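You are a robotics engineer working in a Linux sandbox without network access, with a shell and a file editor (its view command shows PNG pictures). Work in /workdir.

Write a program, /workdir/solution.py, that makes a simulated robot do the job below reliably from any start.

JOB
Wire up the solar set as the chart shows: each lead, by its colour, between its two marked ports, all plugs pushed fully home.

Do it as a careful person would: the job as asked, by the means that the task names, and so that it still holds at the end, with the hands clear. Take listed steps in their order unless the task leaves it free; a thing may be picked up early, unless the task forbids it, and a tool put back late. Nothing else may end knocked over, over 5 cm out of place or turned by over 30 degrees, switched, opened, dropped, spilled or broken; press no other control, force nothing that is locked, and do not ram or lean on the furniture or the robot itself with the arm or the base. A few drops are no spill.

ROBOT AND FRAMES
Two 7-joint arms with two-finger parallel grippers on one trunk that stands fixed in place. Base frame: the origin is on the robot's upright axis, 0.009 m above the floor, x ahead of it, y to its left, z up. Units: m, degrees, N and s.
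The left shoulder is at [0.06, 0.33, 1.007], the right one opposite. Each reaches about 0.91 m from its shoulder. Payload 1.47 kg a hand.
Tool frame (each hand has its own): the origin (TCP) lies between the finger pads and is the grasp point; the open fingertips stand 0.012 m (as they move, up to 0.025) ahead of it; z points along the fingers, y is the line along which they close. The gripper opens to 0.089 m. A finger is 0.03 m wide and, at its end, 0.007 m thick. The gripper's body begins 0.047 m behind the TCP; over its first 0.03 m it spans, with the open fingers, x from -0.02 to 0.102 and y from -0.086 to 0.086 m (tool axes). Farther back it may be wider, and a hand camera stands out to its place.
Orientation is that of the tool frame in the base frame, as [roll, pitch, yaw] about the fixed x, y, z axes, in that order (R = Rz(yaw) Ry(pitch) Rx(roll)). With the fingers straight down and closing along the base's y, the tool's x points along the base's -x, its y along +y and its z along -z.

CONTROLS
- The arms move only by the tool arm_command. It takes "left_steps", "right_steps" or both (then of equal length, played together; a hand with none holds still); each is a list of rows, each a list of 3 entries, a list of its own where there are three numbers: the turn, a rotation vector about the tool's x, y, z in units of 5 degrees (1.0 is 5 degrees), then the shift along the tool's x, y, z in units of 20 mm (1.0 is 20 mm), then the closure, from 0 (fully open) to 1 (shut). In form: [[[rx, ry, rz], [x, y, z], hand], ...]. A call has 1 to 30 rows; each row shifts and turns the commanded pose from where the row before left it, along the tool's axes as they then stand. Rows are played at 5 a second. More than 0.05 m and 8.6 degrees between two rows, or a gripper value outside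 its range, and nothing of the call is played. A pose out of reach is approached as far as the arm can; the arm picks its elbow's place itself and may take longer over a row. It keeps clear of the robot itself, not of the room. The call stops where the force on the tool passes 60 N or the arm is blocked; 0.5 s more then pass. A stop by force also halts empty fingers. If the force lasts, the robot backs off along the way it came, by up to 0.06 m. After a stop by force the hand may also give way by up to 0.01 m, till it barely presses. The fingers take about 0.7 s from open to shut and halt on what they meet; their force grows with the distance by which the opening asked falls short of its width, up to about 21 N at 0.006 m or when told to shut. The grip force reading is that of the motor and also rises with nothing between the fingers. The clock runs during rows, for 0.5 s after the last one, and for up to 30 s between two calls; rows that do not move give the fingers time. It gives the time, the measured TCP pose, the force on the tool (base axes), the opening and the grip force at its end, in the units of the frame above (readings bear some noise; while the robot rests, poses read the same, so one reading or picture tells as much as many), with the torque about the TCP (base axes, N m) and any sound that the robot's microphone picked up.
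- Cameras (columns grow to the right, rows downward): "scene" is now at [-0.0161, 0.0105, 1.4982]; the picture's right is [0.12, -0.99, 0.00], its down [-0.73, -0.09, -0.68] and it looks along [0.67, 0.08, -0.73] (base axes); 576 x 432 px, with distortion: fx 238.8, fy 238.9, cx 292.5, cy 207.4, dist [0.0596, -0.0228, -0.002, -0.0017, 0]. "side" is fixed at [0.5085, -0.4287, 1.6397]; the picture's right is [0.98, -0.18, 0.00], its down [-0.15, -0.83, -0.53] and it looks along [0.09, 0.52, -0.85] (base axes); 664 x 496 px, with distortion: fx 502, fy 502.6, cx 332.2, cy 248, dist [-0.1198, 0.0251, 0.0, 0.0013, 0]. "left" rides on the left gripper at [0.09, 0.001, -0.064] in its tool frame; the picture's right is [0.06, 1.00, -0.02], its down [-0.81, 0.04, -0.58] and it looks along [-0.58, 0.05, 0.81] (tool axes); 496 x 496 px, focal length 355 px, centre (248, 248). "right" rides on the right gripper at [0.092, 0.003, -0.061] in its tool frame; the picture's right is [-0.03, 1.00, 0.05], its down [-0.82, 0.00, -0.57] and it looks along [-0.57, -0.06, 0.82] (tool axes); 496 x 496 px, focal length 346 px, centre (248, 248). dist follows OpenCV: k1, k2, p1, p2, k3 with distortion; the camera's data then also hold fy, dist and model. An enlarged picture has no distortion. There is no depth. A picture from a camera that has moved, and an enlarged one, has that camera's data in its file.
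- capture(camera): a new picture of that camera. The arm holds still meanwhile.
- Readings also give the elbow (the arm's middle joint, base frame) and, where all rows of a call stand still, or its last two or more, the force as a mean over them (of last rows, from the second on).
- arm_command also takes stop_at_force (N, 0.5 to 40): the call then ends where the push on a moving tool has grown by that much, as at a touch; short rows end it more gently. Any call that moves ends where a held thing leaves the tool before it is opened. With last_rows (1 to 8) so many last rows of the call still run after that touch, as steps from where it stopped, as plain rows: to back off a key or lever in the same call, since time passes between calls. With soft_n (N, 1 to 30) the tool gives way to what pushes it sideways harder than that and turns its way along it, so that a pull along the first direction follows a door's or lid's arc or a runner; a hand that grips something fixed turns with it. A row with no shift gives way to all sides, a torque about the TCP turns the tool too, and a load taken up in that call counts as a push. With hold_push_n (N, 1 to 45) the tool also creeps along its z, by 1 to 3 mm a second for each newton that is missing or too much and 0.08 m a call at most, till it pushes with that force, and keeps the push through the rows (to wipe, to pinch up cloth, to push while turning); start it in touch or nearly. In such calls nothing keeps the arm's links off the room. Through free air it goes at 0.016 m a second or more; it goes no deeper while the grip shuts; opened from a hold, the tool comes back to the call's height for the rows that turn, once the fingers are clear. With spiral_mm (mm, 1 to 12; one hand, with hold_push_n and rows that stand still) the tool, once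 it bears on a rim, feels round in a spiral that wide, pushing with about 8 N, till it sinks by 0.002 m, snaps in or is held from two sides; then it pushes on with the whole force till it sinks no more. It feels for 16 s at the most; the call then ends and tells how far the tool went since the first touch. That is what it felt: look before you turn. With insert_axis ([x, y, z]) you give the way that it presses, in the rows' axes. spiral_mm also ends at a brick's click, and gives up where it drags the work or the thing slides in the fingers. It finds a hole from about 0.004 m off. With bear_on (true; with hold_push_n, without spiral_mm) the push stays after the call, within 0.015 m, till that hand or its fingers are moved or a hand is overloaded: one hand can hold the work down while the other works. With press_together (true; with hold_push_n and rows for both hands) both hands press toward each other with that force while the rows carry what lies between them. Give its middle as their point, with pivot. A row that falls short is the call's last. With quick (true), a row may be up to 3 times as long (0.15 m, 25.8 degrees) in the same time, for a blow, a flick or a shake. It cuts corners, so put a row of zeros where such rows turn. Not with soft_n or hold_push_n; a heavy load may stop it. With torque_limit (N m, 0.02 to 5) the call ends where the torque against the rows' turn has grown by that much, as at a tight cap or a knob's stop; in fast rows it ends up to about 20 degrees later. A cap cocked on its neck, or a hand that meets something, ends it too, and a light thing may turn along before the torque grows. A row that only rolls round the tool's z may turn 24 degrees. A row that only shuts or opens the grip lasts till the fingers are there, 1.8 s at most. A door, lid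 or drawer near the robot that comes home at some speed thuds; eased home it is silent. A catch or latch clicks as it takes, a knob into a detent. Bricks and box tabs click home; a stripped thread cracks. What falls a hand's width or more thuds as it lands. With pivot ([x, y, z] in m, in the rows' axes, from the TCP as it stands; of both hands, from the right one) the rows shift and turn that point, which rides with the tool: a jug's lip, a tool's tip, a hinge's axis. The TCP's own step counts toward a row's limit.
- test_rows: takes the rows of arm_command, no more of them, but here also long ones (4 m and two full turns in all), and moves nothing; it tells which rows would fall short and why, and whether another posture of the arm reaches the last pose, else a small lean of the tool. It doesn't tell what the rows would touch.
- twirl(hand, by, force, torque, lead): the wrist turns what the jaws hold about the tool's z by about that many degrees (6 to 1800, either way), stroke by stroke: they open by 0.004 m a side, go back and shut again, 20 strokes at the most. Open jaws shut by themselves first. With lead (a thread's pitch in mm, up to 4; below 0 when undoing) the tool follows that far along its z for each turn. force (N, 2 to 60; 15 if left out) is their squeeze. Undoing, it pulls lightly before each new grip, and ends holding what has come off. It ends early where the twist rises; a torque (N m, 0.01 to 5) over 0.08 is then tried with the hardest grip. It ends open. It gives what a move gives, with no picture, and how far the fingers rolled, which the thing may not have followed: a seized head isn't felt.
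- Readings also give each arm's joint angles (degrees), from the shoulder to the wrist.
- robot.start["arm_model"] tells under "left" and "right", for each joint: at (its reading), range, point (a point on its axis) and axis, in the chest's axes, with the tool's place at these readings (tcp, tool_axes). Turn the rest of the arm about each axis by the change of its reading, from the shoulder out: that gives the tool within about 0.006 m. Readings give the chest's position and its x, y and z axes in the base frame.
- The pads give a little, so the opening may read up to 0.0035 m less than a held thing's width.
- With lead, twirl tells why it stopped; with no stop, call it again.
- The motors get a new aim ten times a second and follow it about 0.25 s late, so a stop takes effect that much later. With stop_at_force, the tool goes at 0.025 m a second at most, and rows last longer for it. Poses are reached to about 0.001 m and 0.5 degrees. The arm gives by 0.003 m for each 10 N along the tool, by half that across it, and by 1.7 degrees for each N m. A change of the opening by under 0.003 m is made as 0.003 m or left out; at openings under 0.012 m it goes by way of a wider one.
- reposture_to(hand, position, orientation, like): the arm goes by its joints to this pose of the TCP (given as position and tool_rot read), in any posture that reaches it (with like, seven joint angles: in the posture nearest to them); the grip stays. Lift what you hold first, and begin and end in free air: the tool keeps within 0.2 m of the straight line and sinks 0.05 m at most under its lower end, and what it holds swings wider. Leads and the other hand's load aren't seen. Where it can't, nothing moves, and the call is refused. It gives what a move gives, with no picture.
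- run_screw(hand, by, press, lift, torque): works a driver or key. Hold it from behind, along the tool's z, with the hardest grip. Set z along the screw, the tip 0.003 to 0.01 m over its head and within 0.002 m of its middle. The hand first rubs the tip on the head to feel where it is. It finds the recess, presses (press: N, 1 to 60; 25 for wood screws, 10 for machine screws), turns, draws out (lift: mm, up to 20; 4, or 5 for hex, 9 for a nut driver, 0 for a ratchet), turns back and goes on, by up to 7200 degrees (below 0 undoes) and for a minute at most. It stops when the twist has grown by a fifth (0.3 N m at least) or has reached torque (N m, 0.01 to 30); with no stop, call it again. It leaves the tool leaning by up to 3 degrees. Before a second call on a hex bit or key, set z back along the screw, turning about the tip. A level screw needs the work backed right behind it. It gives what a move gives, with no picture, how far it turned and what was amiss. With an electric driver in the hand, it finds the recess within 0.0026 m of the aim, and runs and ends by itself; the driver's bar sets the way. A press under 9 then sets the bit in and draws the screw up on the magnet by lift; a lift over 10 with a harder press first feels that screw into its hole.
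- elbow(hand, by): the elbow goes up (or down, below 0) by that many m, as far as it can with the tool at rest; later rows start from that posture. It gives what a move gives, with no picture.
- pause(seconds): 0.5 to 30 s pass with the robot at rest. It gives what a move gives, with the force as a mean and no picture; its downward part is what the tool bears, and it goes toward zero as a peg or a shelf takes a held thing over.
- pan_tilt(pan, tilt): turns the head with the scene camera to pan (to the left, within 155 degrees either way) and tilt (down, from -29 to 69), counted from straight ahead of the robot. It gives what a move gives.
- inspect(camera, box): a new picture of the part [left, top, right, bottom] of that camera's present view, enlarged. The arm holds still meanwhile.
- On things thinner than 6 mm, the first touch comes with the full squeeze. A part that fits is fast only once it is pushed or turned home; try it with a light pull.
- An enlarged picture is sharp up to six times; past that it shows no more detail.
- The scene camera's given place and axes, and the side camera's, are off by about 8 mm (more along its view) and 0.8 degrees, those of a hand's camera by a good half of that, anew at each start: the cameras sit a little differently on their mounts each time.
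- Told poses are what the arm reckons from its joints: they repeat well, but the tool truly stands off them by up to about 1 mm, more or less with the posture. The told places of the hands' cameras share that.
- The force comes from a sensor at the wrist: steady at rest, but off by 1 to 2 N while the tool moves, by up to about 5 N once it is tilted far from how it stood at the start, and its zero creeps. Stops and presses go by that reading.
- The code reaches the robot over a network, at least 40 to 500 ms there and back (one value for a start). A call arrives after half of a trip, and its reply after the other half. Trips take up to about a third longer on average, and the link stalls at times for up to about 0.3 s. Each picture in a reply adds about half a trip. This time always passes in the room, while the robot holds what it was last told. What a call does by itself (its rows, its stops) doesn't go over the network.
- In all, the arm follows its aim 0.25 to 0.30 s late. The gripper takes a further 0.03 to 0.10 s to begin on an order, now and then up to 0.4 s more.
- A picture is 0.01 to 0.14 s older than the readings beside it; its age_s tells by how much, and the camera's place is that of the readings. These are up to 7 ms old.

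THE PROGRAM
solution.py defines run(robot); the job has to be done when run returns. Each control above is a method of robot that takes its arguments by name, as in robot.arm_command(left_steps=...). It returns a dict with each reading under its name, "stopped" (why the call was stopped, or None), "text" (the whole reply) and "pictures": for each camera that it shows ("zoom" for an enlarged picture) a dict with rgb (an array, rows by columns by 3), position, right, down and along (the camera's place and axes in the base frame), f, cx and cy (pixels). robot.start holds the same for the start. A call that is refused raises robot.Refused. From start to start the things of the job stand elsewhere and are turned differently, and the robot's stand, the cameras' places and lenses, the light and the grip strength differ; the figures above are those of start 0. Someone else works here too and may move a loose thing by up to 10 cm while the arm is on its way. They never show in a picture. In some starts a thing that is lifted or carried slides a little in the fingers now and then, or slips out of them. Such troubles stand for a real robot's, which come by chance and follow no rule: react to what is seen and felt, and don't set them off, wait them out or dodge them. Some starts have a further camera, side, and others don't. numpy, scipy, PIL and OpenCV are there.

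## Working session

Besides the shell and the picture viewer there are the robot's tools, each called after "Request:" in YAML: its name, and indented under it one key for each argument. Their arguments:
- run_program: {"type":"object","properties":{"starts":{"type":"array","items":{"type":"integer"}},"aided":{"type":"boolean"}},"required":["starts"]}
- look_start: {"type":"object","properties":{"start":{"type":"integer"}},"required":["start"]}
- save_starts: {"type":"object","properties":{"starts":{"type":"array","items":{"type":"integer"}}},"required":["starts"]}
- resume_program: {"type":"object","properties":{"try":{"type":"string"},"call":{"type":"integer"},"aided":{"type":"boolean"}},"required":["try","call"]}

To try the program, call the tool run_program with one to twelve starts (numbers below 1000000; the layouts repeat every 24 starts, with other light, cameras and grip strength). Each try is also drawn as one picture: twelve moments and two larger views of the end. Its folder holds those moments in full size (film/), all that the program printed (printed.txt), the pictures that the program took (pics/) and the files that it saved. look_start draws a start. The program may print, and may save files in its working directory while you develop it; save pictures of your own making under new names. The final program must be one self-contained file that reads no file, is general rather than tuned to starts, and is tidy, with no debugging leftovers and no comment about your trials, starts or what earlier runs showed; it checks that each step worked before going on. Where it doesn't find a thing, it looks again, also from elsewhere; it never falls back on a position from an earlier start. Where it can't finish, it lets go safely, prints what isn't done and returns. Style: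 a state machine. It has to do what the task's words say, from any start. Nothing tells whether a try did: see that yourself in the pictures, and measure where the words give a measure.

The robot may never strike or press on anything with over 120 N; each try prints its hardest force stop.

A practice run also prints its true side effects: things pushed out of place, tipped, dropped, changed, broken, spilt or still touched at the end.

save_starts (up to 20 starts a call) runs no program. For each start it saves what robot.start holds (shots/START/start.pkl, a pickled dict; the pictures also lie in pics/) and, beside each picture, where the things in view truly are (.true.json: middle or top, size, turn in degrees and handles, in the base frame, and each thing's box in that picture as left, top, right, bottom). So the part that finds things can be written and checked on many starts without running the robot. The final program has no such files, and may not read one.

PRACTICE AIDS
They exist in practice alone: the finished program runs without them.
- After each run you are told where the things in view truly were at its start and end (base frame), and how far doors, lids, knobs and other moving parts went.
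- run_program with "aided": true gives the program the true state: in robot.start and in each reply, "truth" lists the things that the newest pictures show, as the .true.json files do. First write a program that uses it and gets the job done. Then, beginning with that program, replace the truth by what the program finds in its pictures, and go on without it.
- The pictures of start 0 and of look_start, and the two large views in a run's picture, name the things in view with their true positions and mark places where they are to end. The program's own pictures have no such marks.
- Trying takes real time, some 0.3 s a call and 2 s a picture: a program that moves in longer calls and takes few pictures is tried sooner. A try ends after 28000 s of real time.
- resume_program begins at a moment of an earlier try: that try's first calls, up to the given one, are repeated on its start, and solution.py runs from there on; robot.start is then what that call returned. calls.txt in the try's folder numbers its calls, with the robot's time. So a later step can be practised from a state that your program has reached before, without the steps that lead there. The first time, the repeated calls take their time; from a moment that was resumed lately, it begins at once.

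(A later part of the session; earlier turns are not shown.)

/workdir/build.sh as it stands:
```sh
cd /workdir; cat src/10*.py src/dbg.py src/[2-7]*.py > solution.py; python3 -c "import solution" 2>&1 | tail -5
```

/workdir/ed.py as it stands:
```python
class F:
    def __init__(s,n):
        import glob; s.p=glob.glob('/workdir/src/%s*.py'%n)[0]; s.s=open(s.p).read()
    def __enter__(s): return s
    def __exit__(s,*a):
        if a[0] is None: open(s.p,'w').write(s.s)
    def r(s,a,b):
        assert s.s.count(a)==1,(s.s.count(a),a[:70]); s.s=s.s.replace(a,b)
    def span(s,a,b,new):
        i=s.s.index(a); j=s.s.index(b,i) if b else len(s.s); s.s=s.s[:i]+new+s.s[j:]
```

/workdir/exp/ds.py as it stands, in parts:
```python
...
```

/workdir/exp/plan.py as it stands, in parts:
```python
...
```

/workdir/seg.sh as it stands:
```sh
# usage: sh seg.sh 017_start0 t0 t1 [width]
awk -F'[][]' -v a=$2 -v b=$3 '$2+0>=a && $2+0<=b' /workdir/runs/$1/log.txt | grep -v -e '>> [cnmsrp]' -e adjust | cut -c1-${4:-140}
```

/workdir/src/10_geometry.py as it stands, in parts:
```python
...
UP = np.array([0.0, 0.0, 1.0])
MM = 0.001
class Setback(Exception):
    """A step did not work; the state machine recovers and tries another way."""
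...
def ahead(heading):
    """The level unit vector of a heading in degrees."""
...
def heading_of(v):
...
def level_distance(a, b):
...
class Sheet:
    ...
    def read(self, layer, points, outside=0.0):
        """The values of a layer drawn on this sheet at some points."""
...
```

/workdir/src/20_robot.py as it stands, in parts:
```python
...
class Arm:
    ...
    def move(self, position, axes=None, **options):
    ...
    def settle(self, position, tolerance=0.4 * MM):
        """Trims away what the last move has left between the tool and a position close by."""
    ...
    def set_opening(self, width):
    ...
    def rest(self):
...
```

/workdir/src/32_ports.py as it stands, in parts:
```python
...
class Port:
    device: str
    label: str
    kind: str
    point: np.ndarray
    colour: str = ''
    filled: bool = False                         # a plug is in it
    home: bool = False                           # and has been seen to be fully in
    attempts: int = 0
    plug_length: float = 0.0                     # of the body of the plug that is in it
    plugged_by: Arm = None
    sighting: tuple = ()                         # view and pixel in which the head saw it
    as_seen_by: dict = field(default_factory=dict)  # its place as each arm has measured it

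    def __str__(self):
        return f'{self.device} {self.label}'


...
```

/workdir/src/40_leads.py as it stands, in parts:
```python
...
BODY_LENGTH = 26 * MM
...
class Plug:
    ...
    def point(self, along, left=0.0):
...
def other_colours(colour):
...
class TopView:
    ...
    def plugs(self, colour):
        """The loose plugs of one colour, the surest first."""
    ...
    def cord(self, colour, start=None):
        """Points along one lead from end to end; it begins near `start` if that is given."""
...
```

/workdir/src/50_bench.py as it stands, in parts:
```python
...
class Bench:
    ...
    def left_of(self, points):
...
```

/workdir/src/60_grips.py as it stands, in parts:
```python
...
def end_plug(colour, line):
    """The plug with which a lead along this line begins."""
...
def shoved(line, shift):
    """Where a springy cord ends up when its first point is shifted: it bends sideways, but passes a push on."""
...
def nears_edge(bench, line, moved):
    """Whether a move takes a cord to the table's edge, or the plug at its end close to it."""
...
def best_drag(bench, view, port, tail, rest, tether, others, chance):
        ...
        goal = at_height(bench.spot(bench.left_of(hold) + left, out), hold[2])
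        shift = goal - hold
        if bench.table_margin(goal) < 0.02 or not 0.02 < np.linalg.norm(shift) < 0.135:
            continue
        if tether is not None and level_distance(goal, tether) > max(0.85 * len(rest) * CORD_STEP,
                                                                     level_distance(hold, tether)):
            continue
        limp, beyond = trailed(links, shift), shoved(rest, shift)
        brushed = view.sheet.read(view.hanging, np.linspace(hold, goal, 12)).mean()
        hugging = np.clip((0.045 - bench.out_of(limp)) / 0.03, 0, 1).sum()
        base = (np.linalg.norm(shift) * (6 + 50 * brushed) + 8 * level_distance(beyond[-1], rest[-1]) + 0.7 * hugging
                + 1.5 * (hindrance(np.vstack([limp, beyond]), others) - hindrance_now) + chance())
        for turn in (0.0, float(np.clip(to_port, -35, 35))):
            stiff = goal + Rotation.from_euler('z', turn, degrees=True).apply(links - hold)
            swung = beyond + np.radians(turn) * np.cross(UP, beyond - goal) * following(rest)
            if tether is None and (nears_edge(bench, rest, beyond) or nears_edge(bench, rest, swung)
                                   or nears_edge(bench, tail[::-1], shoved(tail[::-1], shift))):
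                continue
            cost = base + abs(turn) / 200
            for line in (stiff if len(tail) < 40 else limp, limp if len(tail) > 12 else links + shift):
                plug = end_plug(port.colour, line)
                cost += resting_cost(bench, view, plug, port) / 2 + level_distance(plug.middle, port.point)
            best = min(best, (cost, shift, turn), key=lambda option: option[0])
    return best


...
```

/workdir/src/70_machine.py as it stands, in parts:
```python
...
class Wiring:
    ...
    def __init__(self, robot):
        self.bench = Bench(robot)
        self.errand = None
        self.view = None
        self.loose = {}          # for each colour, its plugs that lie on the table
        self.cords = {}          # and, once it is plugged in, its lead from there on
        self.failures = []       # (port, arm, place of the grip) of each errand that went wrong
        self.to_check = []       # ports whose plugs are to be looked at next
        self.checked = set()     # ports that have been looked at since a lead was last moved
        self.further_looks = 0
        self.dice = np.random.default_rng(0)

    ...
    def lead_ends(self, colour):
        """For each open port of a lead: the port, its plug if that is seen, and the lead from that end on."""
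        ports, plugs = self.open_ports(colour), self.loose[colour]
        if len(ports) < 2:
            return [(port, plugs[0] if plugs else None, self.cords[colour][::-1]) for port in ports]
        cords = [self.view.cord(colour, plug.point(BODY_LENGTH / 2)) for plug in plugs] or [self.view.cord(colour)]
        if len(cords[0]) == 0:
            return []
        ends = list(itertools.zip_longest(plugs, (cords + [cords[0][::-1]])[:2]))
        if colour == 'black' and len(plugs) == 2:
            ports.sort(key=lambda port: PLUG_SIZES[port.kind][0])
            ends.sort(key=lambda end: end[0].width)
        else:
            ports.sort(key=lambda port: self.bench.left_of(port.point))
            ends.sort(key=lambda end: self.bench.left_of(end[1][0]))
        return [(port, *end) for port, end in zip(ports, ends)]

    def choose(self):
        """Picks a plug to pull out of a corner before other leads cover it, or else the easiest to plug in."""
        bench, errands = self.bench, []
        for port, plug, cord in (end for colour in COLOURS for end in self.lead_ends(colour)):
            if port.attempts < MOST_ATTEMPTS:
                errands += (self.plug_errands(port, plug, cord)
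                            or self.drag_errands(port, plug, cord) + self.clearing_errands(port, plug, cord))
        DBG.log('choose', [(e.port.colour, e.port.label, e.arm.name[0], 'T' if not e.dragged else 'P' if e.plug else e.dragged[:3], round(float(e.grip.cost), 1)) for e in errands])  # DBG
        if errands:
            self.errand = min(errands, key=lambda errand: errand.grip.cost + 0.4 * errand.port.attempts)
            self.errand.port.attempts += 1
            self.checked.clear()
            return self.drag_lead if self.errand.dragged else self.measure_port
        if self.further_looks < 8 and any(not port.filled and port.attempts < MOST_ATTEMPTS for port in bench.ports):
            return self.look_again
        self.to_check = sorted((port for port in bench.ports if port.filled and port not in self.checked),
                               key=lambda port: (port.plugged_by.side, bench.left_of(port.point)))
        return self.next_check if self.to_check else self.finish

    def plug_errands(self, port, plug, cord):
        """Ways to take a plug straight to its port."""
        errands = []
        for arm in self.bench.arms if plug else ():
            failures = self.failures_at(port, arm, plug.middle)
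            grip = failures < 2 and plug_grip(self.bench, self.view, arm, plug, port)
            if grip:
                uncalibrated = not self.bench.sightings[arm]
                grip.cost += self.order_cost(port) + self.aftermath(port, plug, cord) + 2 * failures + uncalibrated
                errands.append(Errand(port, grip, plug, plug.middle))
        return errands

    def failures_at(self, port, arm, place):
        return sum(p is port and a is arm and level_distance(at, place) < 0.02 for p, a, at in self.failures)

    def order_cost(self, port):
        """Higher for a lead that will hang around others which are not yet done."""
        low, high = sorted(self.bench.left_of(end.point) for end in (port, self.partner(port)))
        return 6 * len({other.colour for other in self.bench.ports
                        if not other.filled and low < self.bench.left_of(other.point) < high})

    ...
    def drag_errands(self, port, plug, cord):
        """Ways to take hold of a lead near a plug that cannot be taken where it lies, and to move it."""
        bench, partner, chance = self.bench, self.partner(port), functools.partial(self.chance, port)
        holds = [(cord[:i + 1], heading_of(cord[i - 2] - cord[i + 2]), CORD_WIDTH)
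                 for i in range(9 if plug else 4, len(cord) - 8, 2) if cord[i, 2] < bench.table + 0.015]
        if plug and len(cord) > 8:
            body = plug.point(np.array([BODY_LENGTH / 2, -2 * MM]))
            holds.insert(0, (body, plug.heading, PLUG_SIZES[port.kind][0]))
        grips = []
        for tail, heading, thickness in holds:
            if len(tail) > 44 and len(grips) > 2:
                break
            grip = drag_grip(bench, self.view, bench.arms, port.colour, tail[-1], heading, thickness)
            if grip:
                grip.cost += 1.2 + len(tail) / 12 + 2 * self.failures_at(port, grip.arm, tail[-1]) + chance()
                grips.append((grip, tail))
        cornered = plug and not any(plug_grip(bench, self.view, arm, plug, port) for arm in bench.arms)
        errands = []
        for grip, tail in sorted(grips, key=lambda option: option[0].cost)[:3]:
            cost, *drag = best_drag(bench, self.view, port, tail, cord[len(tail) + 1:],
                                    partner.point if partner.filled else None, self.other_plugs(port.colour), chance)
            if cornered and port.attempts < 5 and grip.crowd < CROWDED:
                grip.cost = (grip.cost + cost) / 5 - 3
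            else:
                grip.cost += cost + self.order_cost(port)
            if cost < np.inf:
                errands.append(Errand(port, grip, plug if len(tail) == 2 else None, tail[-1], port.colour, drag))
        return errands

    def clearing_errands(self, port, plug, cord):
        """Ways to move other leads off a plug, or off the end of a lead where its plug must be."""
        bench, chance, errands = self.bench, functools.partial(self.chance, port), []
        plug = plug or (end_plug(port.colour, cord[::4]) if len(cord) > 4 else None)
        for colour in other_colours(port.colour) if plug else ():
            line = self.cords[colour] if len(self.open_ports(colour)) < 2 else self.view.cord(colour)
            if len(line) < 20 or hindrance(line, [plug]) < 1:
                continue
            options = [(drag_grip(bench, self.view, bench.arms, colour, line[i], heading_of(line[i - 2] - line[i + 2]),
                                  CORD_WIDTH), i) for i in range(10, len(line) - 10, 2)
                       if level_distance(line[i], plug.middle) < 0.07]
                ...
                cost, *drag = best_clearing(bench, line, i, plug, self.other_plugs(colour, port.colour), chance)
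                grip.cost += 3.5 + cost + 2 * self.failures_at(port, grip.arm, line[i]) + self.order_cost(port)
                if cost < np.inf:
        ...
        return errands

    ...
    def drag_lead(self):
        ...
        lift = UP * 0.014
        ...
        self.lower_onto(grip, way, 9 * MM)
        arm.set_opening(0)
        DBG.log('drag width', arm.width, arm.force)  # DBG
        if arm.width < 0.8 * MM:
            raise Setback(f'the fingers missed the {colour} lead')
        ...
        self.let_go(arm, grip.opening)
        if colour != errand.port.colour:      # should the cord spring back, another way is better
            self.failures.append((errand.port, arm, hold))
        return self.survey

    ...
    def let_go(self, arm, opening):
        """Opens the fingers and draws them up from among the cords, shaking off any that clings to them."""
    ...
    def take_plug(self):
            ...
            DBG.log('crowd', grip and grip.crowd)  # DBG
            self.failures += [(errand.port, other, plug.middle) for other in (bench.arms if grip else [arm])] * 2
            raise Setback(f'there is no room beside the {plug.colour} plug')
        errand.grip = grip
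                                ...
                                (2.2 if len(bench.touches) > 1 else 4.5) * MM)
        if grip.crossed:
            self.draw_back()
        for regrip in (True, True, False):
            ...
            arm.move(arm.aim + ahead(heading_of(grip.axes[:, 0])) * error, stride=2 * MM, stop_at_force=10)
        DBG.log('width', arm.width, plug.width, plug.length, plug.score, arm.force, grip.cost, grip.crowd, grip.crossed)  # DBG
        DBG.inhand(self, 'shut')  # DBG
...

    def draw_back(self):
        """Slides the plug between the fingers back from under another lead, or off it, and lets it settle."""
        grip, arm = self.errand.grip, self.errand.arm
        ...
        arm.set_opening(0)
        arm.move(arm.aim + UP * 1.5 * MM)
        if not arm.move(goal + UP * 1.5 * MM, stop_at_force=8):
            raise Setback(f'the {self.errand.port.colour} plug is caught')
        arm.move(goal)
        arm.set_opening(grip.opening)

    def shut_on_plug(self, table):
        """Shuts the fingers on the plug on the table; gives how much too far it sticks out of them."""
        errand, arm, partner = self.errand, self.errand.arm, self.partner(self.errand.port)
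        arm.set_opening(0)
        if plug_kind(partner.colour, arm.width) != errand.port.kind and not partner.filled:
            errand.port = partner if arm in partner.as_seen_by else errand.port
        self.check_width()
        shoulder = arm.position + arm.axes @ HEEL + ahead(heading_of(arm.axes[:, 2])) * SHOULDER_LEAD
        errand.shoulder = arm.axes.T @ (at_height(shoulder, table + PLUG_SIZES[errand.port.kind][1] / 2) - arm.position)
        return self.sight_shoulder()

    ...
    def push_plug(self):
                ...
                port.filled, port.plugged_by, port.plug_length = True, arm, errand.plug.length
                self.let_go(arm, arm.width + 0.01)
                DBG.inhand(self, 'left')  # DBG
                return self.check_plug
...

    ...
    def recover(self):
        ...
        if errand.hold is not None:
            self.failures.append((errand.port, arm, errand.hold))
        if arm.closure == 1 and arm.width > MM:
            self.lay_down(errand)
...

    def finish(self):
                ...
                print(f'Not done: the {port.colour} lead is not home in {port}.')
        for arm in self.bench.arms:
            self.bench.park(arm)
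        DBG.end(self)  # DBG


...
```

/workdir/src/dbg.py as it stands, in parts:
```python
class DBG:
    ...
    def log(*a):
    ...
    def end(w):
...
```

```bash
cd /workdir && python3 story.py 020_start29 10 22 400 1050; sh seg.sh 020_start29 650 900 150 | grep -e 'drag ' -e STOP -e touch -e crowd | head -20
```

```text
36
[672] crowd 68.0
[686] drag blue False False [0.0325 0.1312 0.006 ] [0.0117 0.0858 0.006 ] turn 0 skew 0 tilt 20 crowd 0
[696] touch 0.074 0.7324 [0.1 0.2 0.6] True
[698] drag width 0.0029 [0.1 0.  1.4]
[722] drag green False False [-0.0245  0.1488  0.006 ] [-0.1145  0.1555  0.006 ] turn 0 skew 0 tilt 20 crowd 0
[730] touch 0.1643 0.7325 [ 0.3 -0.1  0.4] True
[732] drag width 0.0125 [ 0.4 -0.1  0.2]
[758] drag green False False [-0.2812  0.1717  0.006 ] [-0.3712  0.1337  0.006 ] turn -35 skew 0 tilt 20 crowd 0
[767] touch 0.1644 0.7325 [ 0.  -0.5  1.6] True
[769] drag width 0.0029 [ 0.  -0.2  0. ]
[774] STOP {'stop_at_force': 7} [ 0.3193 -0.618   0.778 ] [ 5.4  1.  -0.2] stopped in row 7 (right hand): the force on the tool changed by as muc
[796] drag green False False [-0.3326  0.1681  0.006 ] [-0.3926  0.1178  0.006 ] turn -35 skew -0 tilt 20 crowd 0
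[808] touch 0.1837 0.7325 [ 0.3 -0.4  1. ] True
[809] drag width 0.0029 [0.5 0.2 0.2]
[814] STOP {'stop_at_force': 7} [ 0.3161 -0.6491  0.7774] [ 3.5  1.4 -0.1] stopped in row 7 (right hand): the force on the tool changed by as muc
[854] touch -0.3753 0.7319 [0.5 0.1 0.2] True
```

View /tmp/m.png

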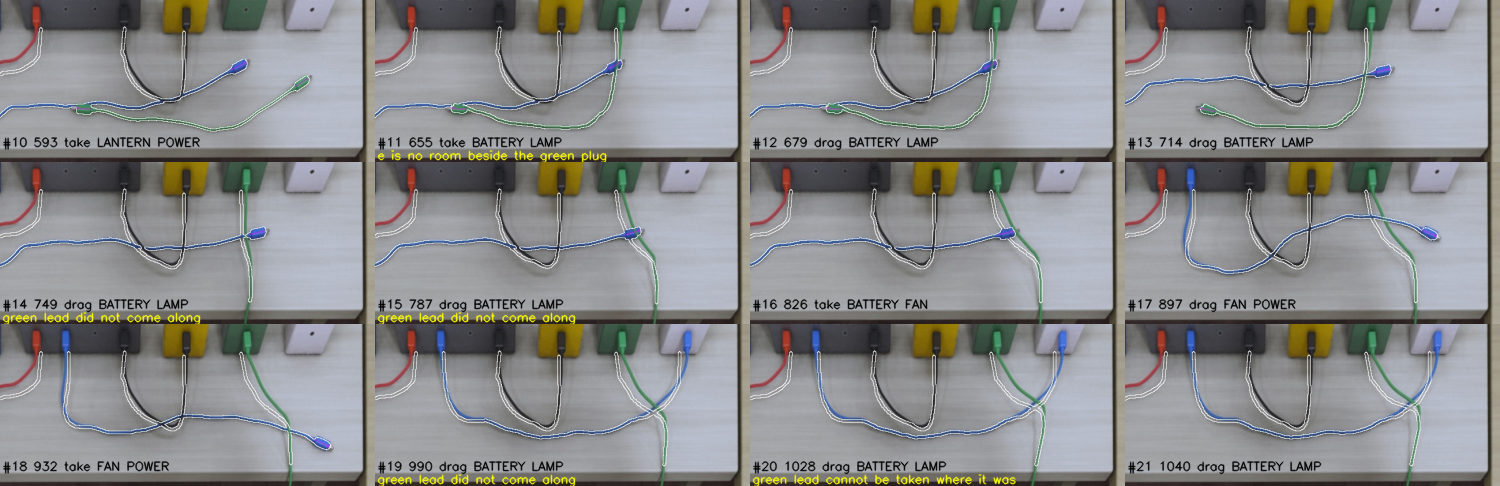

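```bash
cd /workdir && python3 story.py 020_start25 7 14 50 500 7; cp /tmp/m.png /tmp/a.png; python3 story.py 020_start25 21 28 50 500 7; cp /tmp/m.png /tmp/b.png;  python3 story.py 020_start38 3 10 300 750 7; cp /tmp/m.png /tmp/c.png; python3 story.py 020_start38 19 26 300 750 7; python3 -c "
import cv2,numpy as np; cv2.imwrite('/tmp/m.png',np.vstack([cv2.imread('/tmp/%s.png'%c) for c in 'abcm']))"; grep -e 'bad width' runs/020_start25/log.txt; grep '\] drag yel' runs/020_start25/log.txt | cut -c1-130; grep -B3 -A8 MSG runs/020_start36/log.txt | cut -c1-170;  grep BATCHA runs/020_start36/steps.txt
```

```text
31
31
33
33
[646] bad width 0.0027
[690] bad width 0.0027
[1100] bad width 0.0024
[1144] bad width 0.0027
[509] drag yellow False False [0.2057 0.1267 0.006 ] [0.2657 0.1154 0.006 ] turn 0 skew 0 tilt 20 crowd 0
[548] drag yellow False False [0.2044 0.1396 0.006 ] [0.2644 0.1149 0.006 ] turn 0 skew -0 tilt 20 crowd 0
[587] drag yellow False False [0.2113 0.1367 0.006 ] [0.2413 0.1152 0.006 ] turn 0 skew 0 tilt 20 crowd 0
[1043] drag yellow False False [0.2196 0.1358 0.006 ] [0.2496 0.1371 0.006 ] turn 0 skew 0 tilt 20 crowd 0
[1165] drag yellow False False [0.2655 0.1514 0.006 ] [0.2955 0.1147 0.006 ] turn 0 skew 0 tilt 20 crowd 0
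[1201] drag yellow False False [0.2745 0.1402 0.006 ] [0.3045 0.1535 0.006 ] turn 0 skew -0 tilt 20 crowd 0
[1238] drag yellow False False [0.2295 0.1591 0.006 ] [0.2295 0.1161 0.006 ] turn 0 skew 0 tilt 20 crowd 0
[1276] drag yellow False False [0.224  0.1279 0.006 ] [0.254 0.117 0.006] turn 0 skew 0 tilt 20 crowd 0
[1311] drag yellow False False [0.2738 0.1357 0.006 ] [0.3638 0.155  0.006 ] turn 0 skew -0 tilt 20 crowd 0
[540] pushed 8.6725 []
[541] hold -0.1468 0.0128
[544] hold 0.0117 0.0128
[556] MSG left ['left hand out of reach, approached as far as the arm can: row 1 (row 1: the arm is stretched; short by 0.003 m and 0.0 degrees)'] [ 0.6742 -0.0861  0.802
[556] push [-4.3  2.3 -5. ] []
[557] pushed 3.4172 []
[558] hold 0.2306 0.0128
[564] >> check_plug 
[568] test_rows left hand would fall short: row 1, 2, 3, 4 (row 1: joint 4 at its end (1 is at the shoulder); short by 0.017 m and 0.0 degrees; another posture of the arm
[585] gap HOUSE BATTERY CHARGE True 144.0 2.2293 False
[585] >> press_plug 
[596] boot 0.0064 [0.3 0.  0.2]
[535] BATCHA d: 8.7/11N(0,0) 8.7/19N(-0,-0)
[549] BATCHA d: 9.0/11N(0,0) 3.9/3N(2,-3) 3.5/5N(2,-2) 3.4/4N(2,-2) 3.4/5N(2,-2)
[596] BATCHA d: -2.9/13N(0,0)*
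```

View /tmp/m.png

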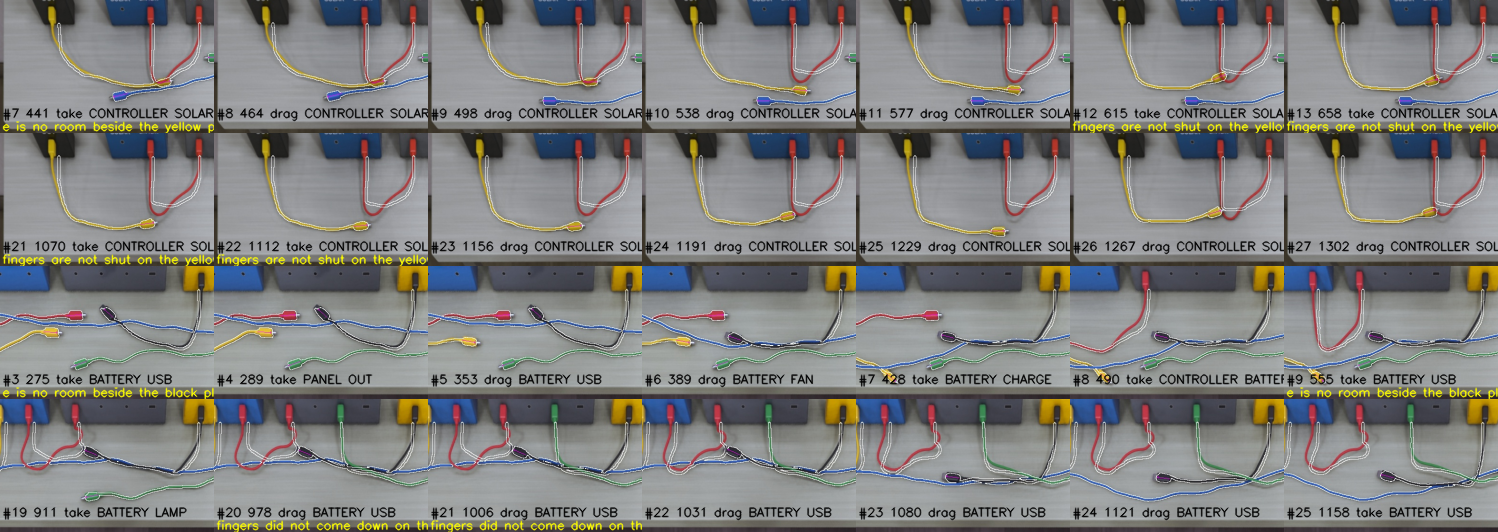

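```bash
cd /workdir && python3 - <<'E'
from ed import F
with F('60') as f:
    f.r("""            if tether is None and (nears_edge(bench, rest, beyond) or nears_edge(bench, rest, swung)
                                   or nears_edge(bench, tail[::-1], shoved(tail[::-1], shift))):
""","""            if (nears_edge(bench, rest, beyond) or nears_edge(bench, rest, swung)
                    or nears_edge(bench, tail[::-1], shoved(tail[::-1], shift))):
""")
    f.r("""        brushed = view.sheet""","""        slack = level_distance(beyond[-1], rest[-1])
        if tether is not None:      # the slack has nowhere to go but outward
            share = np.linspace(0, 1, len(rest))[:, None]
            beyond += (rest[-1] - beyond[-1]) * share - ahead(bench.heading) * 0.6 * slack * np.sin(np.pi * share)
        brushed = view.sheet""")
    f.r("8 * level_distance(beyond[-1], rest[-1]) + 0.7","8 * slack + 0.7")
with F('32') as f:
    f.r("""    attempts: int = 0
""","""    attempts: int = 0
    springy: bool = False                        # its plug has sprung out of fingers that eased their grip
""")
with F('70') as f:
    f.r("""        self.failures = []       # (port, arm, place of the grip) of each errand that went wrong
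""","""        self.failures = []       # errands that went wrong
        self.crowded = set()     # ports whose plugs have had no room for the fingers since a lead was last moved
""")
    f.r('''"""For each open port of a lead: the port, its plug if that is seen, and the lead from that end on."""''',
        '''"""For each open port of a lead: the port, its plug, and the lead from that end on."""''')
    f.span("        if len(ports) < 2:\n            return [(port, plugs[0]","        if colour == 'black' and len(plugs) == 2:",'''        if len(ports) < 2:
            cords = [self.cords[colour][::-1]] * len(ports)
        else:
            cords = [self.view.cord(colour, plug.point(BODY_LENGTH / 2)) for plug in plugs] or [self.view.cord(colour)]
            cords = (cords + [cords[0][::-1]])[:2]
        ends = [(plug or end_plug(colour, cord[::4]), cord) for plug, cord in itertools.zip_longest(plugs, cords)
                if plug or len(cord) > 4]
''')
    f.r("ends.sort(key=lambda end: self.bench.left_of(end[1][0]))","ends.sort(key=lambda end: self.bench.left_of(end[0].middle))")
    f.r("""        for arm in self.bench.arms if plug else ():
            failures = self.failures_at(port, arm, plug.middle)
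            grip = failures < 2 and plug_grip""","""        for arm in self.bench.arms:
            failures = self.failures_at(port, arm, plug.middle)
            grip = failures < 2 and port not in self.crowded and plug_grip""")
    f.span("    def failures_at(","    def order_cost(",'''    def failures_at(self, port, arm, place, dragged=''):
        return sum((errand.port, errand.arm, errand.dragged) == (port, arm, dragged)
                   and level_distance(errand.hold, place) < 0.02 for errand in self.failures)

''')
    f.r("for i in range(9 if plug else 4, len(cord) - 8, 2)","for i in range(9 if plug.score else 3, len(cord) - 8, 2)")
    f.r("if plug and len(cord) > 8:","if len(cord) > 8:")
    f.r("""                grip.cost += 1.2 + len(tail) / 12 + 2 * self.failures_at(port, grip.arm, tail[-1]) + chance()
""","""                grip.cost += 1.2 + len(tail) / 12 + chance()
                grip.cost += 2 * self.failures_at(port, grip.arm, tail[-1], port.colour)
""")
    f.r("cornered = plug and not any(","cornered = plug.score and not any(")
    f.span("    def clearing_errands(","            line = self.cords[colour] if",'''    def clearing_errands(self, port, plug):
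        """Ways to move other leads off a plug."""
        bench, chance, errands = self.bench, functools.partial(self.chance, port), []
        for colour in other_colours(port.colour):
''')
    f.r("self.clearing_errands(port, plug, cord))","self.clearing_errands(port, plug))")
    f.r("grip.cost += 3.5 + cost + 2 * self.failures_at(port, grip.arm, line[i])","grip.cost += 5 + cost + 2 * self.failures_at(port, grip.arm, line[i], colour)")
    f.r("""        if colour != errand.port.colour:      # should the cord spring back, another way is better
            self.failures.append((errand.port, arm, hold))
""","""        self.crowded.clear()
        self.failures = [failure for failure in self.failures if failure.dragged or failure.port is not errand.port]
        self.failures.append(errand)    # should the lead spring back to this place, another way is better
""")
    f.r("""            self.failures += [(errand.port, other, plug.middle) for other in (bench.arms if grip else [arm])] * 2
""","""            if grip:
                self.crowded.add(errand.port)
                errand.port.attempts -= 1
                DBG.log('SETBACK no room')  # DBG
                return self.survey
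            self.failures.append(errand)
""")
    f.r("raise Setback(f'there is no room beside the {plug.colour} plug')","raise Setback(f'the {arm.name} hand cannot get at the {plug.colour} plug')")
    f.r("""            self.failures.append((errand.port, arm, errand.hold))
""","""            self.failures.append(errand)
""")
    f.r("""                self.let_go(arm, arm.width + 0.01)
                DBG.inhand""","""                self.crowded.clear()
                self.let_go(arm, arm.width + 0.01)
                DBG.inhand""")
    f.span("        if grip.crossed:\n            self.draw_back()","        DBG.log('width'",'''        error = self.seat_in_fingers(table)
        if grip.crossed:
            self.draw_back()
            if not (errand.port.springy or self.view.sheet.read(self.view.hanging, plug.middle)[0] > 0.5):
                errand.port.springy = True
                arm.set_opening(grip.opening)       # a plug that lay on a cord sinks level
                error = self.seat_in_fingers(table)
                errand.port.springy = False
''')
    f.r("""        arm.set_opening(0)
        arm.move(arm.aim + UP * 1.5 * MM)
""","""        arm.move(arm.aim + UP * 1.5 * MM)
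""")
    f.r("""        arm.move(goal)
        arm.set_opening(grip.opening)
""","""        arm.move(goal)

    def seat_in_fingers(self, table):
        \"\"\"Grips the plug on the table, anew if need be; gives how much too far it sticks out of the fingers.\"\"\"
        grip, arm = self.errand.grip, self.errand.arm
        error = self.shut_on_plug(table)
        for _ in range(2):
            if abs(error) > 2 * MM:
                arm.set_opening(grip.opening)
                arm.move(arm.aim + ahead(heading_of(grip.axes[:, 0])) * error, stride=2 * MM, stop_at_force=10)
                error = self.shut_on_plug(table)
        return error
""")
    f.r("back from under another lead, or off it, and lets it settle.","back from under another lead, or off it.")
E
sh build.sh; cd exp; python3 plan.py 2 2>&1 | tail -2 | cut -c1-200
```

```text
('choose', [('yellow', 'SOLAR', 'r', 'P', 3.6), ('yellow', 'SOLAR', 'r', 'yel', -2.2), ('yellow', 'SOLAR', 'r', 'yel', -0.5), ('yellow', 'OUT', 'r', 'T', 4.5), ('red', 'CHARGE', 'r', 'T', 7.7), ('red'
start5 2.6
```

Request:
run_program:
  starts: [39,43,44,45,46,47]

```text
start 39: the program ran to its end; ended at 4716 s after 3605 calls; force stops 0; side effects: none; picture: runs/021_start39/film.png
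truly, at the start (base frame, m): yellow lead middle [0.465, 0.474, 0.736]; yellow plug middle [0.506, 0.585, 0.738], turned -26.0 degrees; yellow plug middle [0.502, 0.347, 0.738], turned -156.0 degrees; red lead middle [0.589, 0.498, 0.737]; red plug middle [0.515, 0.618, 0.738], turned 37.0 degrees; red plug middle [0.635, 0.366, 0.738], turned -169.0 degrees; blue lead middle [0.599, 0.264, 0.735]; blue plug middle [0.609, 0.549, 0.738], turned -3.0 degrees; blue plug middle [0.572, -0.014, 0.738], turned 148.0 degrees; green lead middle [0.611, 0.045, 0.736]; green plug middle [0.595, 0.243, 0.738], turned 11.0 degrees; green plug middle [0.617, -0.155, 0.738], turned -179.0 degrees; black lead middle [0.679, 0.022, 0.735]; black plug middle [0.642, 0.165, 0.737], turned 12.0 degrees; black plug middle [0.691, -0.126, 0.737], turned 177.0 degrees
truly, at the end (base frame, m): yellow lead middle [0.577, 0.528, 0.77]; yellow plug middle [0.605, 0.594, 0.769], turned 103.0 degrees; yellow plug middle [0.631, 0.455, 0.769], turned -82.0 degrees; red lead middle [0.594, 0.334, 0.761]; red plug middle [0.643, 0.4, 0.77], turned -77.0 degrees; red plug middle [0.665, 0.303, 0.769], turned -78.0 degrees; blue lead middle [0.579, 0.163, 0.746]; blue plug middle [0.675, 0.256, 0.77], turned -80.0 degrees; blue plug middle [0.667, -0.064, 0.739], turned -132.0 degrees; green lead middle [0.628, 0.067, 0.751]; green plug middle [0.685, 0.208, 0.769], turned -78.0 degrees; green plug middle [0.734, -0.038, 0.769], turned -79.0 degrees; black lead middle [0.625, 0.088, 0.763]; black plug middle [0.694, 0.161, 0.77], turned -79.0 degrees; black plug middle [0.708, 0.059, 0.773], turned -78.0 degrees
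Not done: the blue lead is not home in CABIN FAN POWER.

start 43: the program ran to its end; ended at 1238 s after 1041 calls; force stops 0; side effects: none; picture: runs/021_start43/film.png
truly, at the start (base frame, m): yellow lead middle [0.269, 0.563, 0.749]; yellow plug middle [0.173, 0.666, 0.751], turned 54.0 degrees; yellow plug middle [0.317, 0.432, 0.751], turned -169.0 degrees; red lead middle [0.426, 0.523, 0.749]; red plug middle [0.318, 0.609, 0.751], turned 67.0 degrees; red plug middle [0.543, 0.443, 0.751], turned -133.0 degrees; blue lead middle [0.488, 0.258, 0.748]; blue plug middle [0.322, 0.481, 0.751], turned 27.0 degrees; blue plug middle [0.664, 0.05, 0.751], turned -114.0 degrees; green lead middle [0.656, 0.181, 0.748]; green plug middle [0.514, 0.323, 0.751], turned 45.0 degrees; green plug middle [0.798, 0.039, 0.751], turned -135.0 degrees; black lead middle [0.651, 0.188, 0.752]; black plug middle [0.589, 0.315, 0.75], turned 17.0 degrees; black plug middle [0.765, 0.139, 0.75], turned -80.0 degrees
truly, at the end (base frame, m): yellow lead middle [0.315, 0.588, 0.775]; yellow plug middle [0.324, 0.688, 0.784], turned -48.0 degrees; yellow plug middle [0.417, 0.581, 0.784], turned -48.0 degrees; red lead middle [0.427, 0.458, 0.771]; red plug middle [0.455, 0.538, 0.784], turned -48.0 degrees; red plug middle [0.521, 0.467, 0.784], turned -48.0 degrees; blue lead middle [0.612, 0.21, 0.761]; blue plug middle [0.554, 0.43, 0.784], turned -48.0 degrees; blue plug middle [0.826, 0.123, 0.784], turned -48.0 degrees; green lead middle [0.61, 0.241, 0.764]; green plug middle [0.587, 0.392, 0.783], turned -47.0 degrees; green plug middle [0.753, 0.205, 0.784], turned -47.0 degrees; black lead middle [0.598, 0.26, 0.777]; black plug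 middle [0.62, 0.355, 0.784], turned -49.0 degrees; black plug middle [0.685, 0.278, 0.783], turned -46.0 degrees

start 44: the program ran to its end; ended at 2912 s after 1922 calls; force stops 0; side effects: none; picture: runs/021_start44/film.png
truly, at the start (base frame, m): yellow lead middle [0.577, 0.388, 0.747]; yellow plug middle [0.588, 0.532, 0.749], turned -4.0 degrees; yellow plug middle [0.565, 0.255, 0.75], turned -169.0 degrees; red lead middle [0.618, 0.421, 0.744]; red plug middle [0.668, 0.548, 0.747], turned -23.0 degrees; red plug middle [0.644, 0.287, 0.747], turned -154.0 degrees; blue lead middle [0.624, 0.052, 0.744]; blue plug middle [0.602, 0.315, 0.747], turned 44.0 degrees; blue plug middle [0.703, -0.208, 0.747], turned -148.0 degrees; green lead middle [0.568, -0.019, 0.744]; green plug middle [0.576, 0.169, 0.747], turned -44.0 degrees; green plug middle [0.573, -0.218, 0.747], turned 167.0 degrees; black lead middle [0.684, 0.007, 0.745]; black plug middle [0.635, 0.141, 0.746], turned 56.0 degrees; black plug middle [0.722, -0.137, 0.746], turned -166.0 degrees
truly, at the end (base frame, m): yellow lead middle [0.62, 0.468, 0.771]; yellow plug middle [0.683, 0.54, 0.781], turned 137.0 degrees; yellow plug middle [0.693, 0.4, 0.781], turned -86.0 degrees; red lead middle [0.624, 0.295, 0.769]; red plug middle [0.699, 0.341, 0.781], turned -85.0 degrees; red plug middle [0.706, 0.248, 0.781], turned -86.0 degrees; blue lead middle [0.628, -0.016, 0.756]; blue plug middle [0.71, 0.197, 0.781], turned -85.0 degrees; blue plug middle [0.742, -0.213, 0.781], turned -86.0 degrees; green lead middle [0.64, 0.008, 0.761]; green plug middle [0.714, 0.145, 0.781], turned -85.0 degrees; green plug middle [0.734, -0.103, 0.781], turned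 -86.0 degrees; black lead middle [0.64, 0.041, 0.781]; black plug middle [0.718, 0.094, 0.78], turned -85.0 degrees; black plug middle [0.722, -0.004, 0.783], turned -85.0 degrees

start 45: the program ran to its end; ended at 1706 s after 1025 calls; force stops 0; side effects: none; picture: runs/021_start45/film.png
truly, at the start (base frame, m): yellow lead middle [0.701, 0.134, 0.746]; yellow plug middle [0.702, 0.275, 0.748], turned 2.0 degrees; yellow plug middle [0.652, 0.01, 0.749], turned 150.0 degrees; red lead middle [0.697, 0.208, 0.748]; red plug middle [0.688, 0.344, 0.748], turned 36.0 degrees; red plug middle [0.641, 0.078, 0.748], turned 141.0 degrees; blue lead middle [0.586, 0.056, 0.746]; blue plug middle [0.566, 0.341, 0.748], turned 4.0 degrees; blue plug middle [0.619, -0.226, 0.748], turned -170.0 degrees; green lead middle [0.586, -0.091, 0.746]; green plug middle [0.593, 0.107, 0.749], turned 4.0 degrees; green plug middle [0.582, -0.288, 0.748], turned -172.0 degrees; black lead middle [0.66, -0.229, 0.745]; black plug middle [0.638, -0.084, 0.747], turned 28.0 degrees; black plug middle [0.665, -0.374, 0.747], turned 157.0 degrees
truly, at the end (base frame, m): yellow lead middle [0.643, 0.315, 0.769]; yellow plug middle [0.717, 0.377, 0.779], turned -93.0 degrees; yellow plug middle [0.708, 0.235, 0.78], turned -93.0 degrees; red lead middle [0.628, 0.138, 0.771]; red plug middle [0.705, 0.179, 0.78], turned -92.0 degrees; red plug middle [0.703, 0.08, 0.78], turned -93.0 degrees; blue lead middle [0.594, -0.161, 0.756]; blue plug middle [0.7, 0.031, 0.78], turned -92.0 degrees; blue plug middle [0.679, -0.377, 0.78], turned -93.0 degrees; green lead middle [0.609, -0.143, 0.761]; green plug middle [0.698, -0.017, 0.78], turned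 -92.0 degrees; green plug middle [0.684, -0.267, 0.779], turned -93.0 degrees; black lead middle [0.612, -0.116, 0.769]; black plug middle [0.696, -0.066, 0.78], turned -93.0 degrees; black plug middle [0.684, -0.167, 0.783], turned -93.0 degrees

start 46: the program ran to its end; ended at 1138 s after 939 calls; force stops 0; side effects: none; picture: runs/021_start46/film.png
truly, at the start (base frame, m): yellow lead middle [0.616, -0.176, 0.736]; yellow plug middle [0.727, -0.103, 0.739], turned -41.0 degrees; yellow plug middle [0.551, -0.294, 0.739], turned 166.0 degrees; red lead middle [0.646, -0.23, 0.736]; red plug middle [0.759, -0.185, 0.74], turned -72.0 degrees; red plug middle [0.577, -0.345, 0.739], turned 158.0 degrees; blue lead middle [0.422, -0.339, 0.736]; blue plug middle [0.596, -0.112, 0.739], turned -38.0 degrees; blue plug middle [0.235, -0.555, 0.739], turned 140.0 degrees; green lead middle [0.363, -0.553, 0.737]; green plug middle [0.459, -0.385, 0.739], turned 0.0 degrees; green plug middle [0.219, -0.688, 0.739], turned 113.0 degrees; black lead middle [0.378, -0.574, 0.736]; black plug middle [0.435, -0.445, 0.737], turned -25.0 degrees; black plug middle [0.328, -0.692, 0.737], turned 126.0 degrees
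truly, at the end (base frame, m): yellow lead middle [0.68, -0.134, 0.761]; yellow plug middle [0.777, -0.13, 0.773], turned -129.0 degrees; yellow plug middle [0.689, -0.238, 0.773], turned -131.0 degrees; red lead middle [0.574, -0.262, 0.768]; red plug middle [0.652, -0.286, 0.773], turned -128.0 degrees; red plug middle [0.594, -0.358, 0.773], turned -129.0 degrees; blue lead middle [0.353, -0.494, 0.749]; blue plug middle [0.561, -0.398, 0.773], turned -129.0 degrees; blue plug middle [0.304, -0.718, 0.773], turned -129.0 degrees; green lead middle [0.384, -0.483, 0.755]; green plug middle [0.529, -0.438, 0.773], turned -128.0 degrees; green plug middle [0.373, -0.632, 0.773], turned -130.0 degrees; black lead middle [0.398, -0.482, 0.756]; black plug middle [0.496, -0.479, 0.772], turned -128.0 degrees; black plug middle [0.436, -0.554, 0.771], turned -130.0 degrees

start 47: the program ran to its end; ended at 1435 s after 896 calls; force stops 0; side effects: none; picture: runs/021_start47/film.png
truly, at the start (base frame, m): yellow lead middle [0.691, 0.187, 0.737]; yellow plug middle [0.775, 0.306, 0.74], turned -33.0 degrees; yellow plug middle [0.595, 0.078, 0.74], turned 138.0 degrees; red lead middle [0.653, 0.103, 0.737]; red plug middle [0.731, 0.226, 0.74], turned -32.0 degrees; red plug middle [0.575, -0.021, 0.74], turned 148.0 degrees; blue lead middle [0.585, -0.143, 0.737]; blue plug middle [0.7, 0.089, 0.74], turned 27.0 degrees; blue plug middle [0.44, -0.358, 0.74], turned -169.0 degrees; green lead middle [0.55, -0.271, 0.738]; green plug middle [0.569, -0.078, 0.74], turned -14.0 degrees; green plug middle [0.525, -0.468, 0.74], turned 177.0 degrees; black lead middle [0.6, -0.309, 0.737]; black plug middle [0.64, -0.164, 0.739],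 turned -24.0 degrees; black plug middle [0.553, -0.45, 0.739], turned 157.0 degrees
truly, at the end (base frame, m): yellow lead middle [0.671, 0.191, 0.766]; yellow plug middle [0.76, 0.242, 0.773], turned -104.0 degrees; yellow plug middle [0.726, 0.105, 0.773], turned -104.0 degrees; red lead middle [0.629, 0.03, 0.764]; red plug middle [0.712, 0.048, 0.773], turned -104.0 degrees; red plug middle [0.691, -0.043, 0.774], turned -104.0 degrees; blue lead middle [0.535, -0.261, 0.749]; blue plug middle [0.679, -0.093, 0.774], turned -104.0 degrees; blue plug middle [0.582, -0.492, 0.773], turned -104.0 degrees; green lead middle [0.557, -0.246, 0.762]; green plug middle [0.667, -0.143, 0.774], turned -104.0 degrees; green plug middle [0.608, -0.385, 0.773], turned -104.0 degrees; black lead middle [0.564, -0.23, 0.759]; black plug middle [0.655, -0.193, 0.773], turned -104.0 degrees; black plug middle [0.63, -0.288, 0.773], turned -103.0 degrees
```

```bash
cd /workdir; python3 tale.py 021
```

```text
39: 0dfan.blu 1dcha.red 2dfan2.P 3dfan2.blu 4Tsol 5dcha.P 6Tusb rim rim rim rim rim rim!sit 7Tcha 8Tusb 9Tbat!room 10Trad!room 11drad.P^ 12Trad 13Tlan 14Tlam!room 15dlam.P^ 16Tlam 17Tbat!room 18dbat.red 19Tout!gone 20Tbat!room 21dbat.red 22Tbat!width 23Tout!gone 24Tfan2 rim rim rim rim rim rim!the blue plug did not go into CABIN FAN  25dbat.red 26Tfan2 rim rim rim rim rim rim!the blue plug did not go into CABIN FAN  27Tfan2 rim rim rim rim rim rim!the blue plug did not go into CABIN FAN  28Tfan2 rim rim rim rim rim rim!the blue plug did not go into CABIN FAN  29Tfan!room 30dfan.blu 31Tfan 32Tbat!gone 33Tbat!gone 34dfan2.blu 35Tfan2 rim rim rim rim rim rim!the blue plug did not go into CABIN FAN  36Tfan2 rim rim rim rim rim rim!the blue plug did not go into CABIN FAN  37Tfan2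 rim rim rim rim rim rim!the blue plug did not go into CABIN FAN  38dout.yel 39Tout!gone 40Tout!gone 41dfan2.P 42Tfan2 rim rim rim rim rim rim!the blue plug did not go into CABIN FAN  43Tfan2 rim rim rim rim rim rim!the blue plug did not go into CABIN FAN  44Tfan2 rim rim rim rim rim rim!the blue plug did not go into CABIN FAN  45dout.yel 46Tout!gone 47Tout!gone 48dbat.red 49Tbat!gone 50Tfan2 rim rim rim rim rim rim!the blue plug did not go into CABIN FAN  51Tbat!gone 52dbat!gone 53dfan2.blu 54Tfan2 rim rim rim rim rim rim!the blue plug did not go into CABIN FAN  55Tfan2 rim rim rim rim rim rim!the blue plug did not go into CABIN FAN  56Tfan2 rim rim rim rim rim rim!the blue plug did not go into CABIN FAN  57dbat.red 58Tbat!gone 59Tbat!gone 60Tfan2 rim rim rim rim rim rim!the blue plug did not go into CABIN FAN  61Tbat!gone 62Tbat!gone 63dout.yel!along 64Tout!gone 65Tout!gone 66dout!gone 67dbat.red 68Tbat 69dout.yel 70dout.yel 71Tout!gone 72Tout!gone 73dout.yel 74Tout
43: 0dbat.P 1Tusb 2Trad rim rim rim rim rim!sit 3Trad 4Tlam 5Tlan rim rim rim rim rim 6Tfan2 rim rim 7Tfan 8Tout 9Tcha 10Tbat 11Tsol PRESS PRESS!the yellow plug does not go home in CHAR {heard: pop} 12Tsol
44: 0drad.bla 1dfan.blu 2Tcha 3Tout!width 4Tusb rim rim rim rim {msg} rim 5Tusb rim rim rim rim rim!sit 6Tusb rim rim rim rim!sit 7Tusb rim rim rim!sit 8Tusb 9Trad!room 10Tout!width 11dout.P 12Tout!width 13Trad!room 14Tout!width 15dout.P 16Trad!room 17Tout!width 18Tbat 19Tsol 20Tout 21Trad!room 22drad.P^ 23Trad rim rim rim rim rim {msg} rim 24Trad rim rim rim rim rim rim 25Trad rim rim rim rim rim!sit 26Trad rim rim rim rim rim!sit 27Trad 28Tlan 29Tlam!room 30dlam.P^ 31Tlam!room 32dlam.P^ 33Tlam 34Tfan2 35Tfan!room 36dfan.blu 37Tfan
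45: 0dbat.P 1dsol.P 2dusb.P 3drad.bla 4Trad 5Tusb 6Tlan 7Tlam!room 8dlam.P^ 9Tlam 10Tfan2!room 11dfan2.gre!along 12Tbat rim 13Tout 14Tsol!room 15dsol.yel 16Tsol 17Tcha!room 18dcha.P^ 19Tcha 20Tfan2!room 21Tfan 22Tfan2 PRESS
46: 0dlam.P 1dbat.red 2drad!lost 3drad!lost 4drad!lost 5drad!lost 6drad!lost 7Tout 8Tcha 9Tbat 10Tsol 11Tusb {msg} {msg} {msg} {msg} {msg}!down {msg} {msg} {msg} {msg} 12Tusb {msg} {msg} {msg} {msg} {msg} {msg} {msg} {msg} {msg} {msg} {msg} {msg} {msg} {msg} {msg} {msg} {msg} {msg} {msg} {msg} {msg} {msg} rim {msg} {msg} {msg} {msg} {msg} {msg} {msg} {msg} rim {msg} {msg} {msg} {msg} {msg} {msg} {msg} {msg} {msg} {msg} rim {msg} {msg} {msg} {msg} {msg} {msg} {msg} {msg} {msg} {msg} rim {msg} {msg} {msg} {msg} {msg} {msg} {msg} {msg} {msg} {msg} {msg} {msg} {msg} {msg} {msg} {msg} {msg} {msg} {msg} {msg} {msg} 13Trad {msg} {msg} {msg}!room {msg} 14drad {msg} {msg} {msg}.bla {msg} {msg} {msg} {msg} {msg} {msg} {msg} {msg} {msg} {msg} {msg} {msg} {msg} 15Trad {msg} {msg} {msg} {msg} {msg} {msg} {msg} {msg} {msg} {msg} {msg} {msg} {msg} {msg} {msg} {msg}!width {msg} {msg} {msg} {msg} {msg} 16Trad {msg} {msg} {msg} {msg} {msg} {msg} {msg} {msg} {msg} {msg} {msg} {msg} {msg} {msg} {msg} {msg} {msg} {msg} {msg} {msg} {msg} {msg} {msg} {msg} {msg} {msg} {msg} {msg} {msg} {msg} {msg} {msg} {msg} {msg} {msg} {msg} {msg} 17Tlan {msg} {msg} {msg} {msg} {msg} {msg} {msg} {msg} {msg} {msg} {msg} {msg} {msg} {msg} {msg} {msg} {msg} {msg} {msg} {msg} {msg} {msg} {msg} {msg} {msg} {msg} {msg} {msg} {msg} {msg} {msg} {msg} {msg} 18Tlam {msg} {msg} {msg} {msg} {msg} {msg} {msg} {msg} {msg} {msg} {msg} {msg} {msg} {msg} {msg} {msg} {msg} {msg} {msg} {msg} {msg} {msg} {msg} {msg} {msg} {msg} {msg} {msg} {msg} {msg} {msg} 19Tfan2 {msg} {msg} {msg} {msg} {msg} {msg} {msg} {msg}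 {msg} {msg} {msg} {msg} {msg} {msg} {msg} {msg} {msg} {msg} {msg} {msg} {msg} {msg} {msg} {msg} {msg} {msg} {msg} {msg} {msg} {msg} {msg} {msg} {msg} {msg} 20Tfan {msg} {msg} {msg} {msg} {msg} {msg} {msg} {msg} {msg} {msg} {msg} {msg} {msg} {msg} {msg} {msg} {msg} {msg} {msg} {msg} {msg} {msg} {msg} {msg} {msg} {msg} {msg} {msg} {msg} {msg} {msg} {msg} {msg} {msg} {msg} {msg} {msg} {msg} {msg} {msg} {msg} {msg} {msg} {msg} {msg} {msg} {msg} {msg} {msg} {msg} {msg} {msg} {msg} {msg} {msg} {msg} {msg} {msg} {msg} {msg} {msg} {msg} {msg} {msg} {msg} {msg} {msg} {msg} {msg} {msg} {msg} {msg} {msg} {msg} {msg} {msg} {msg} {msg} {msg} {msg} {msg} {msg} {msg} {msg} {msg}
47: 0drad.P 1dout.yel 2dfan.P 3Tusb 4Trad 5Tlan 6Tlam 7Tbat 8Tout 9Tsol!room 10dsol.yel 11Tfan2 12Tsol 13Tfan!room {msg} 14dfan.P 15Tfan 16Tcha
```

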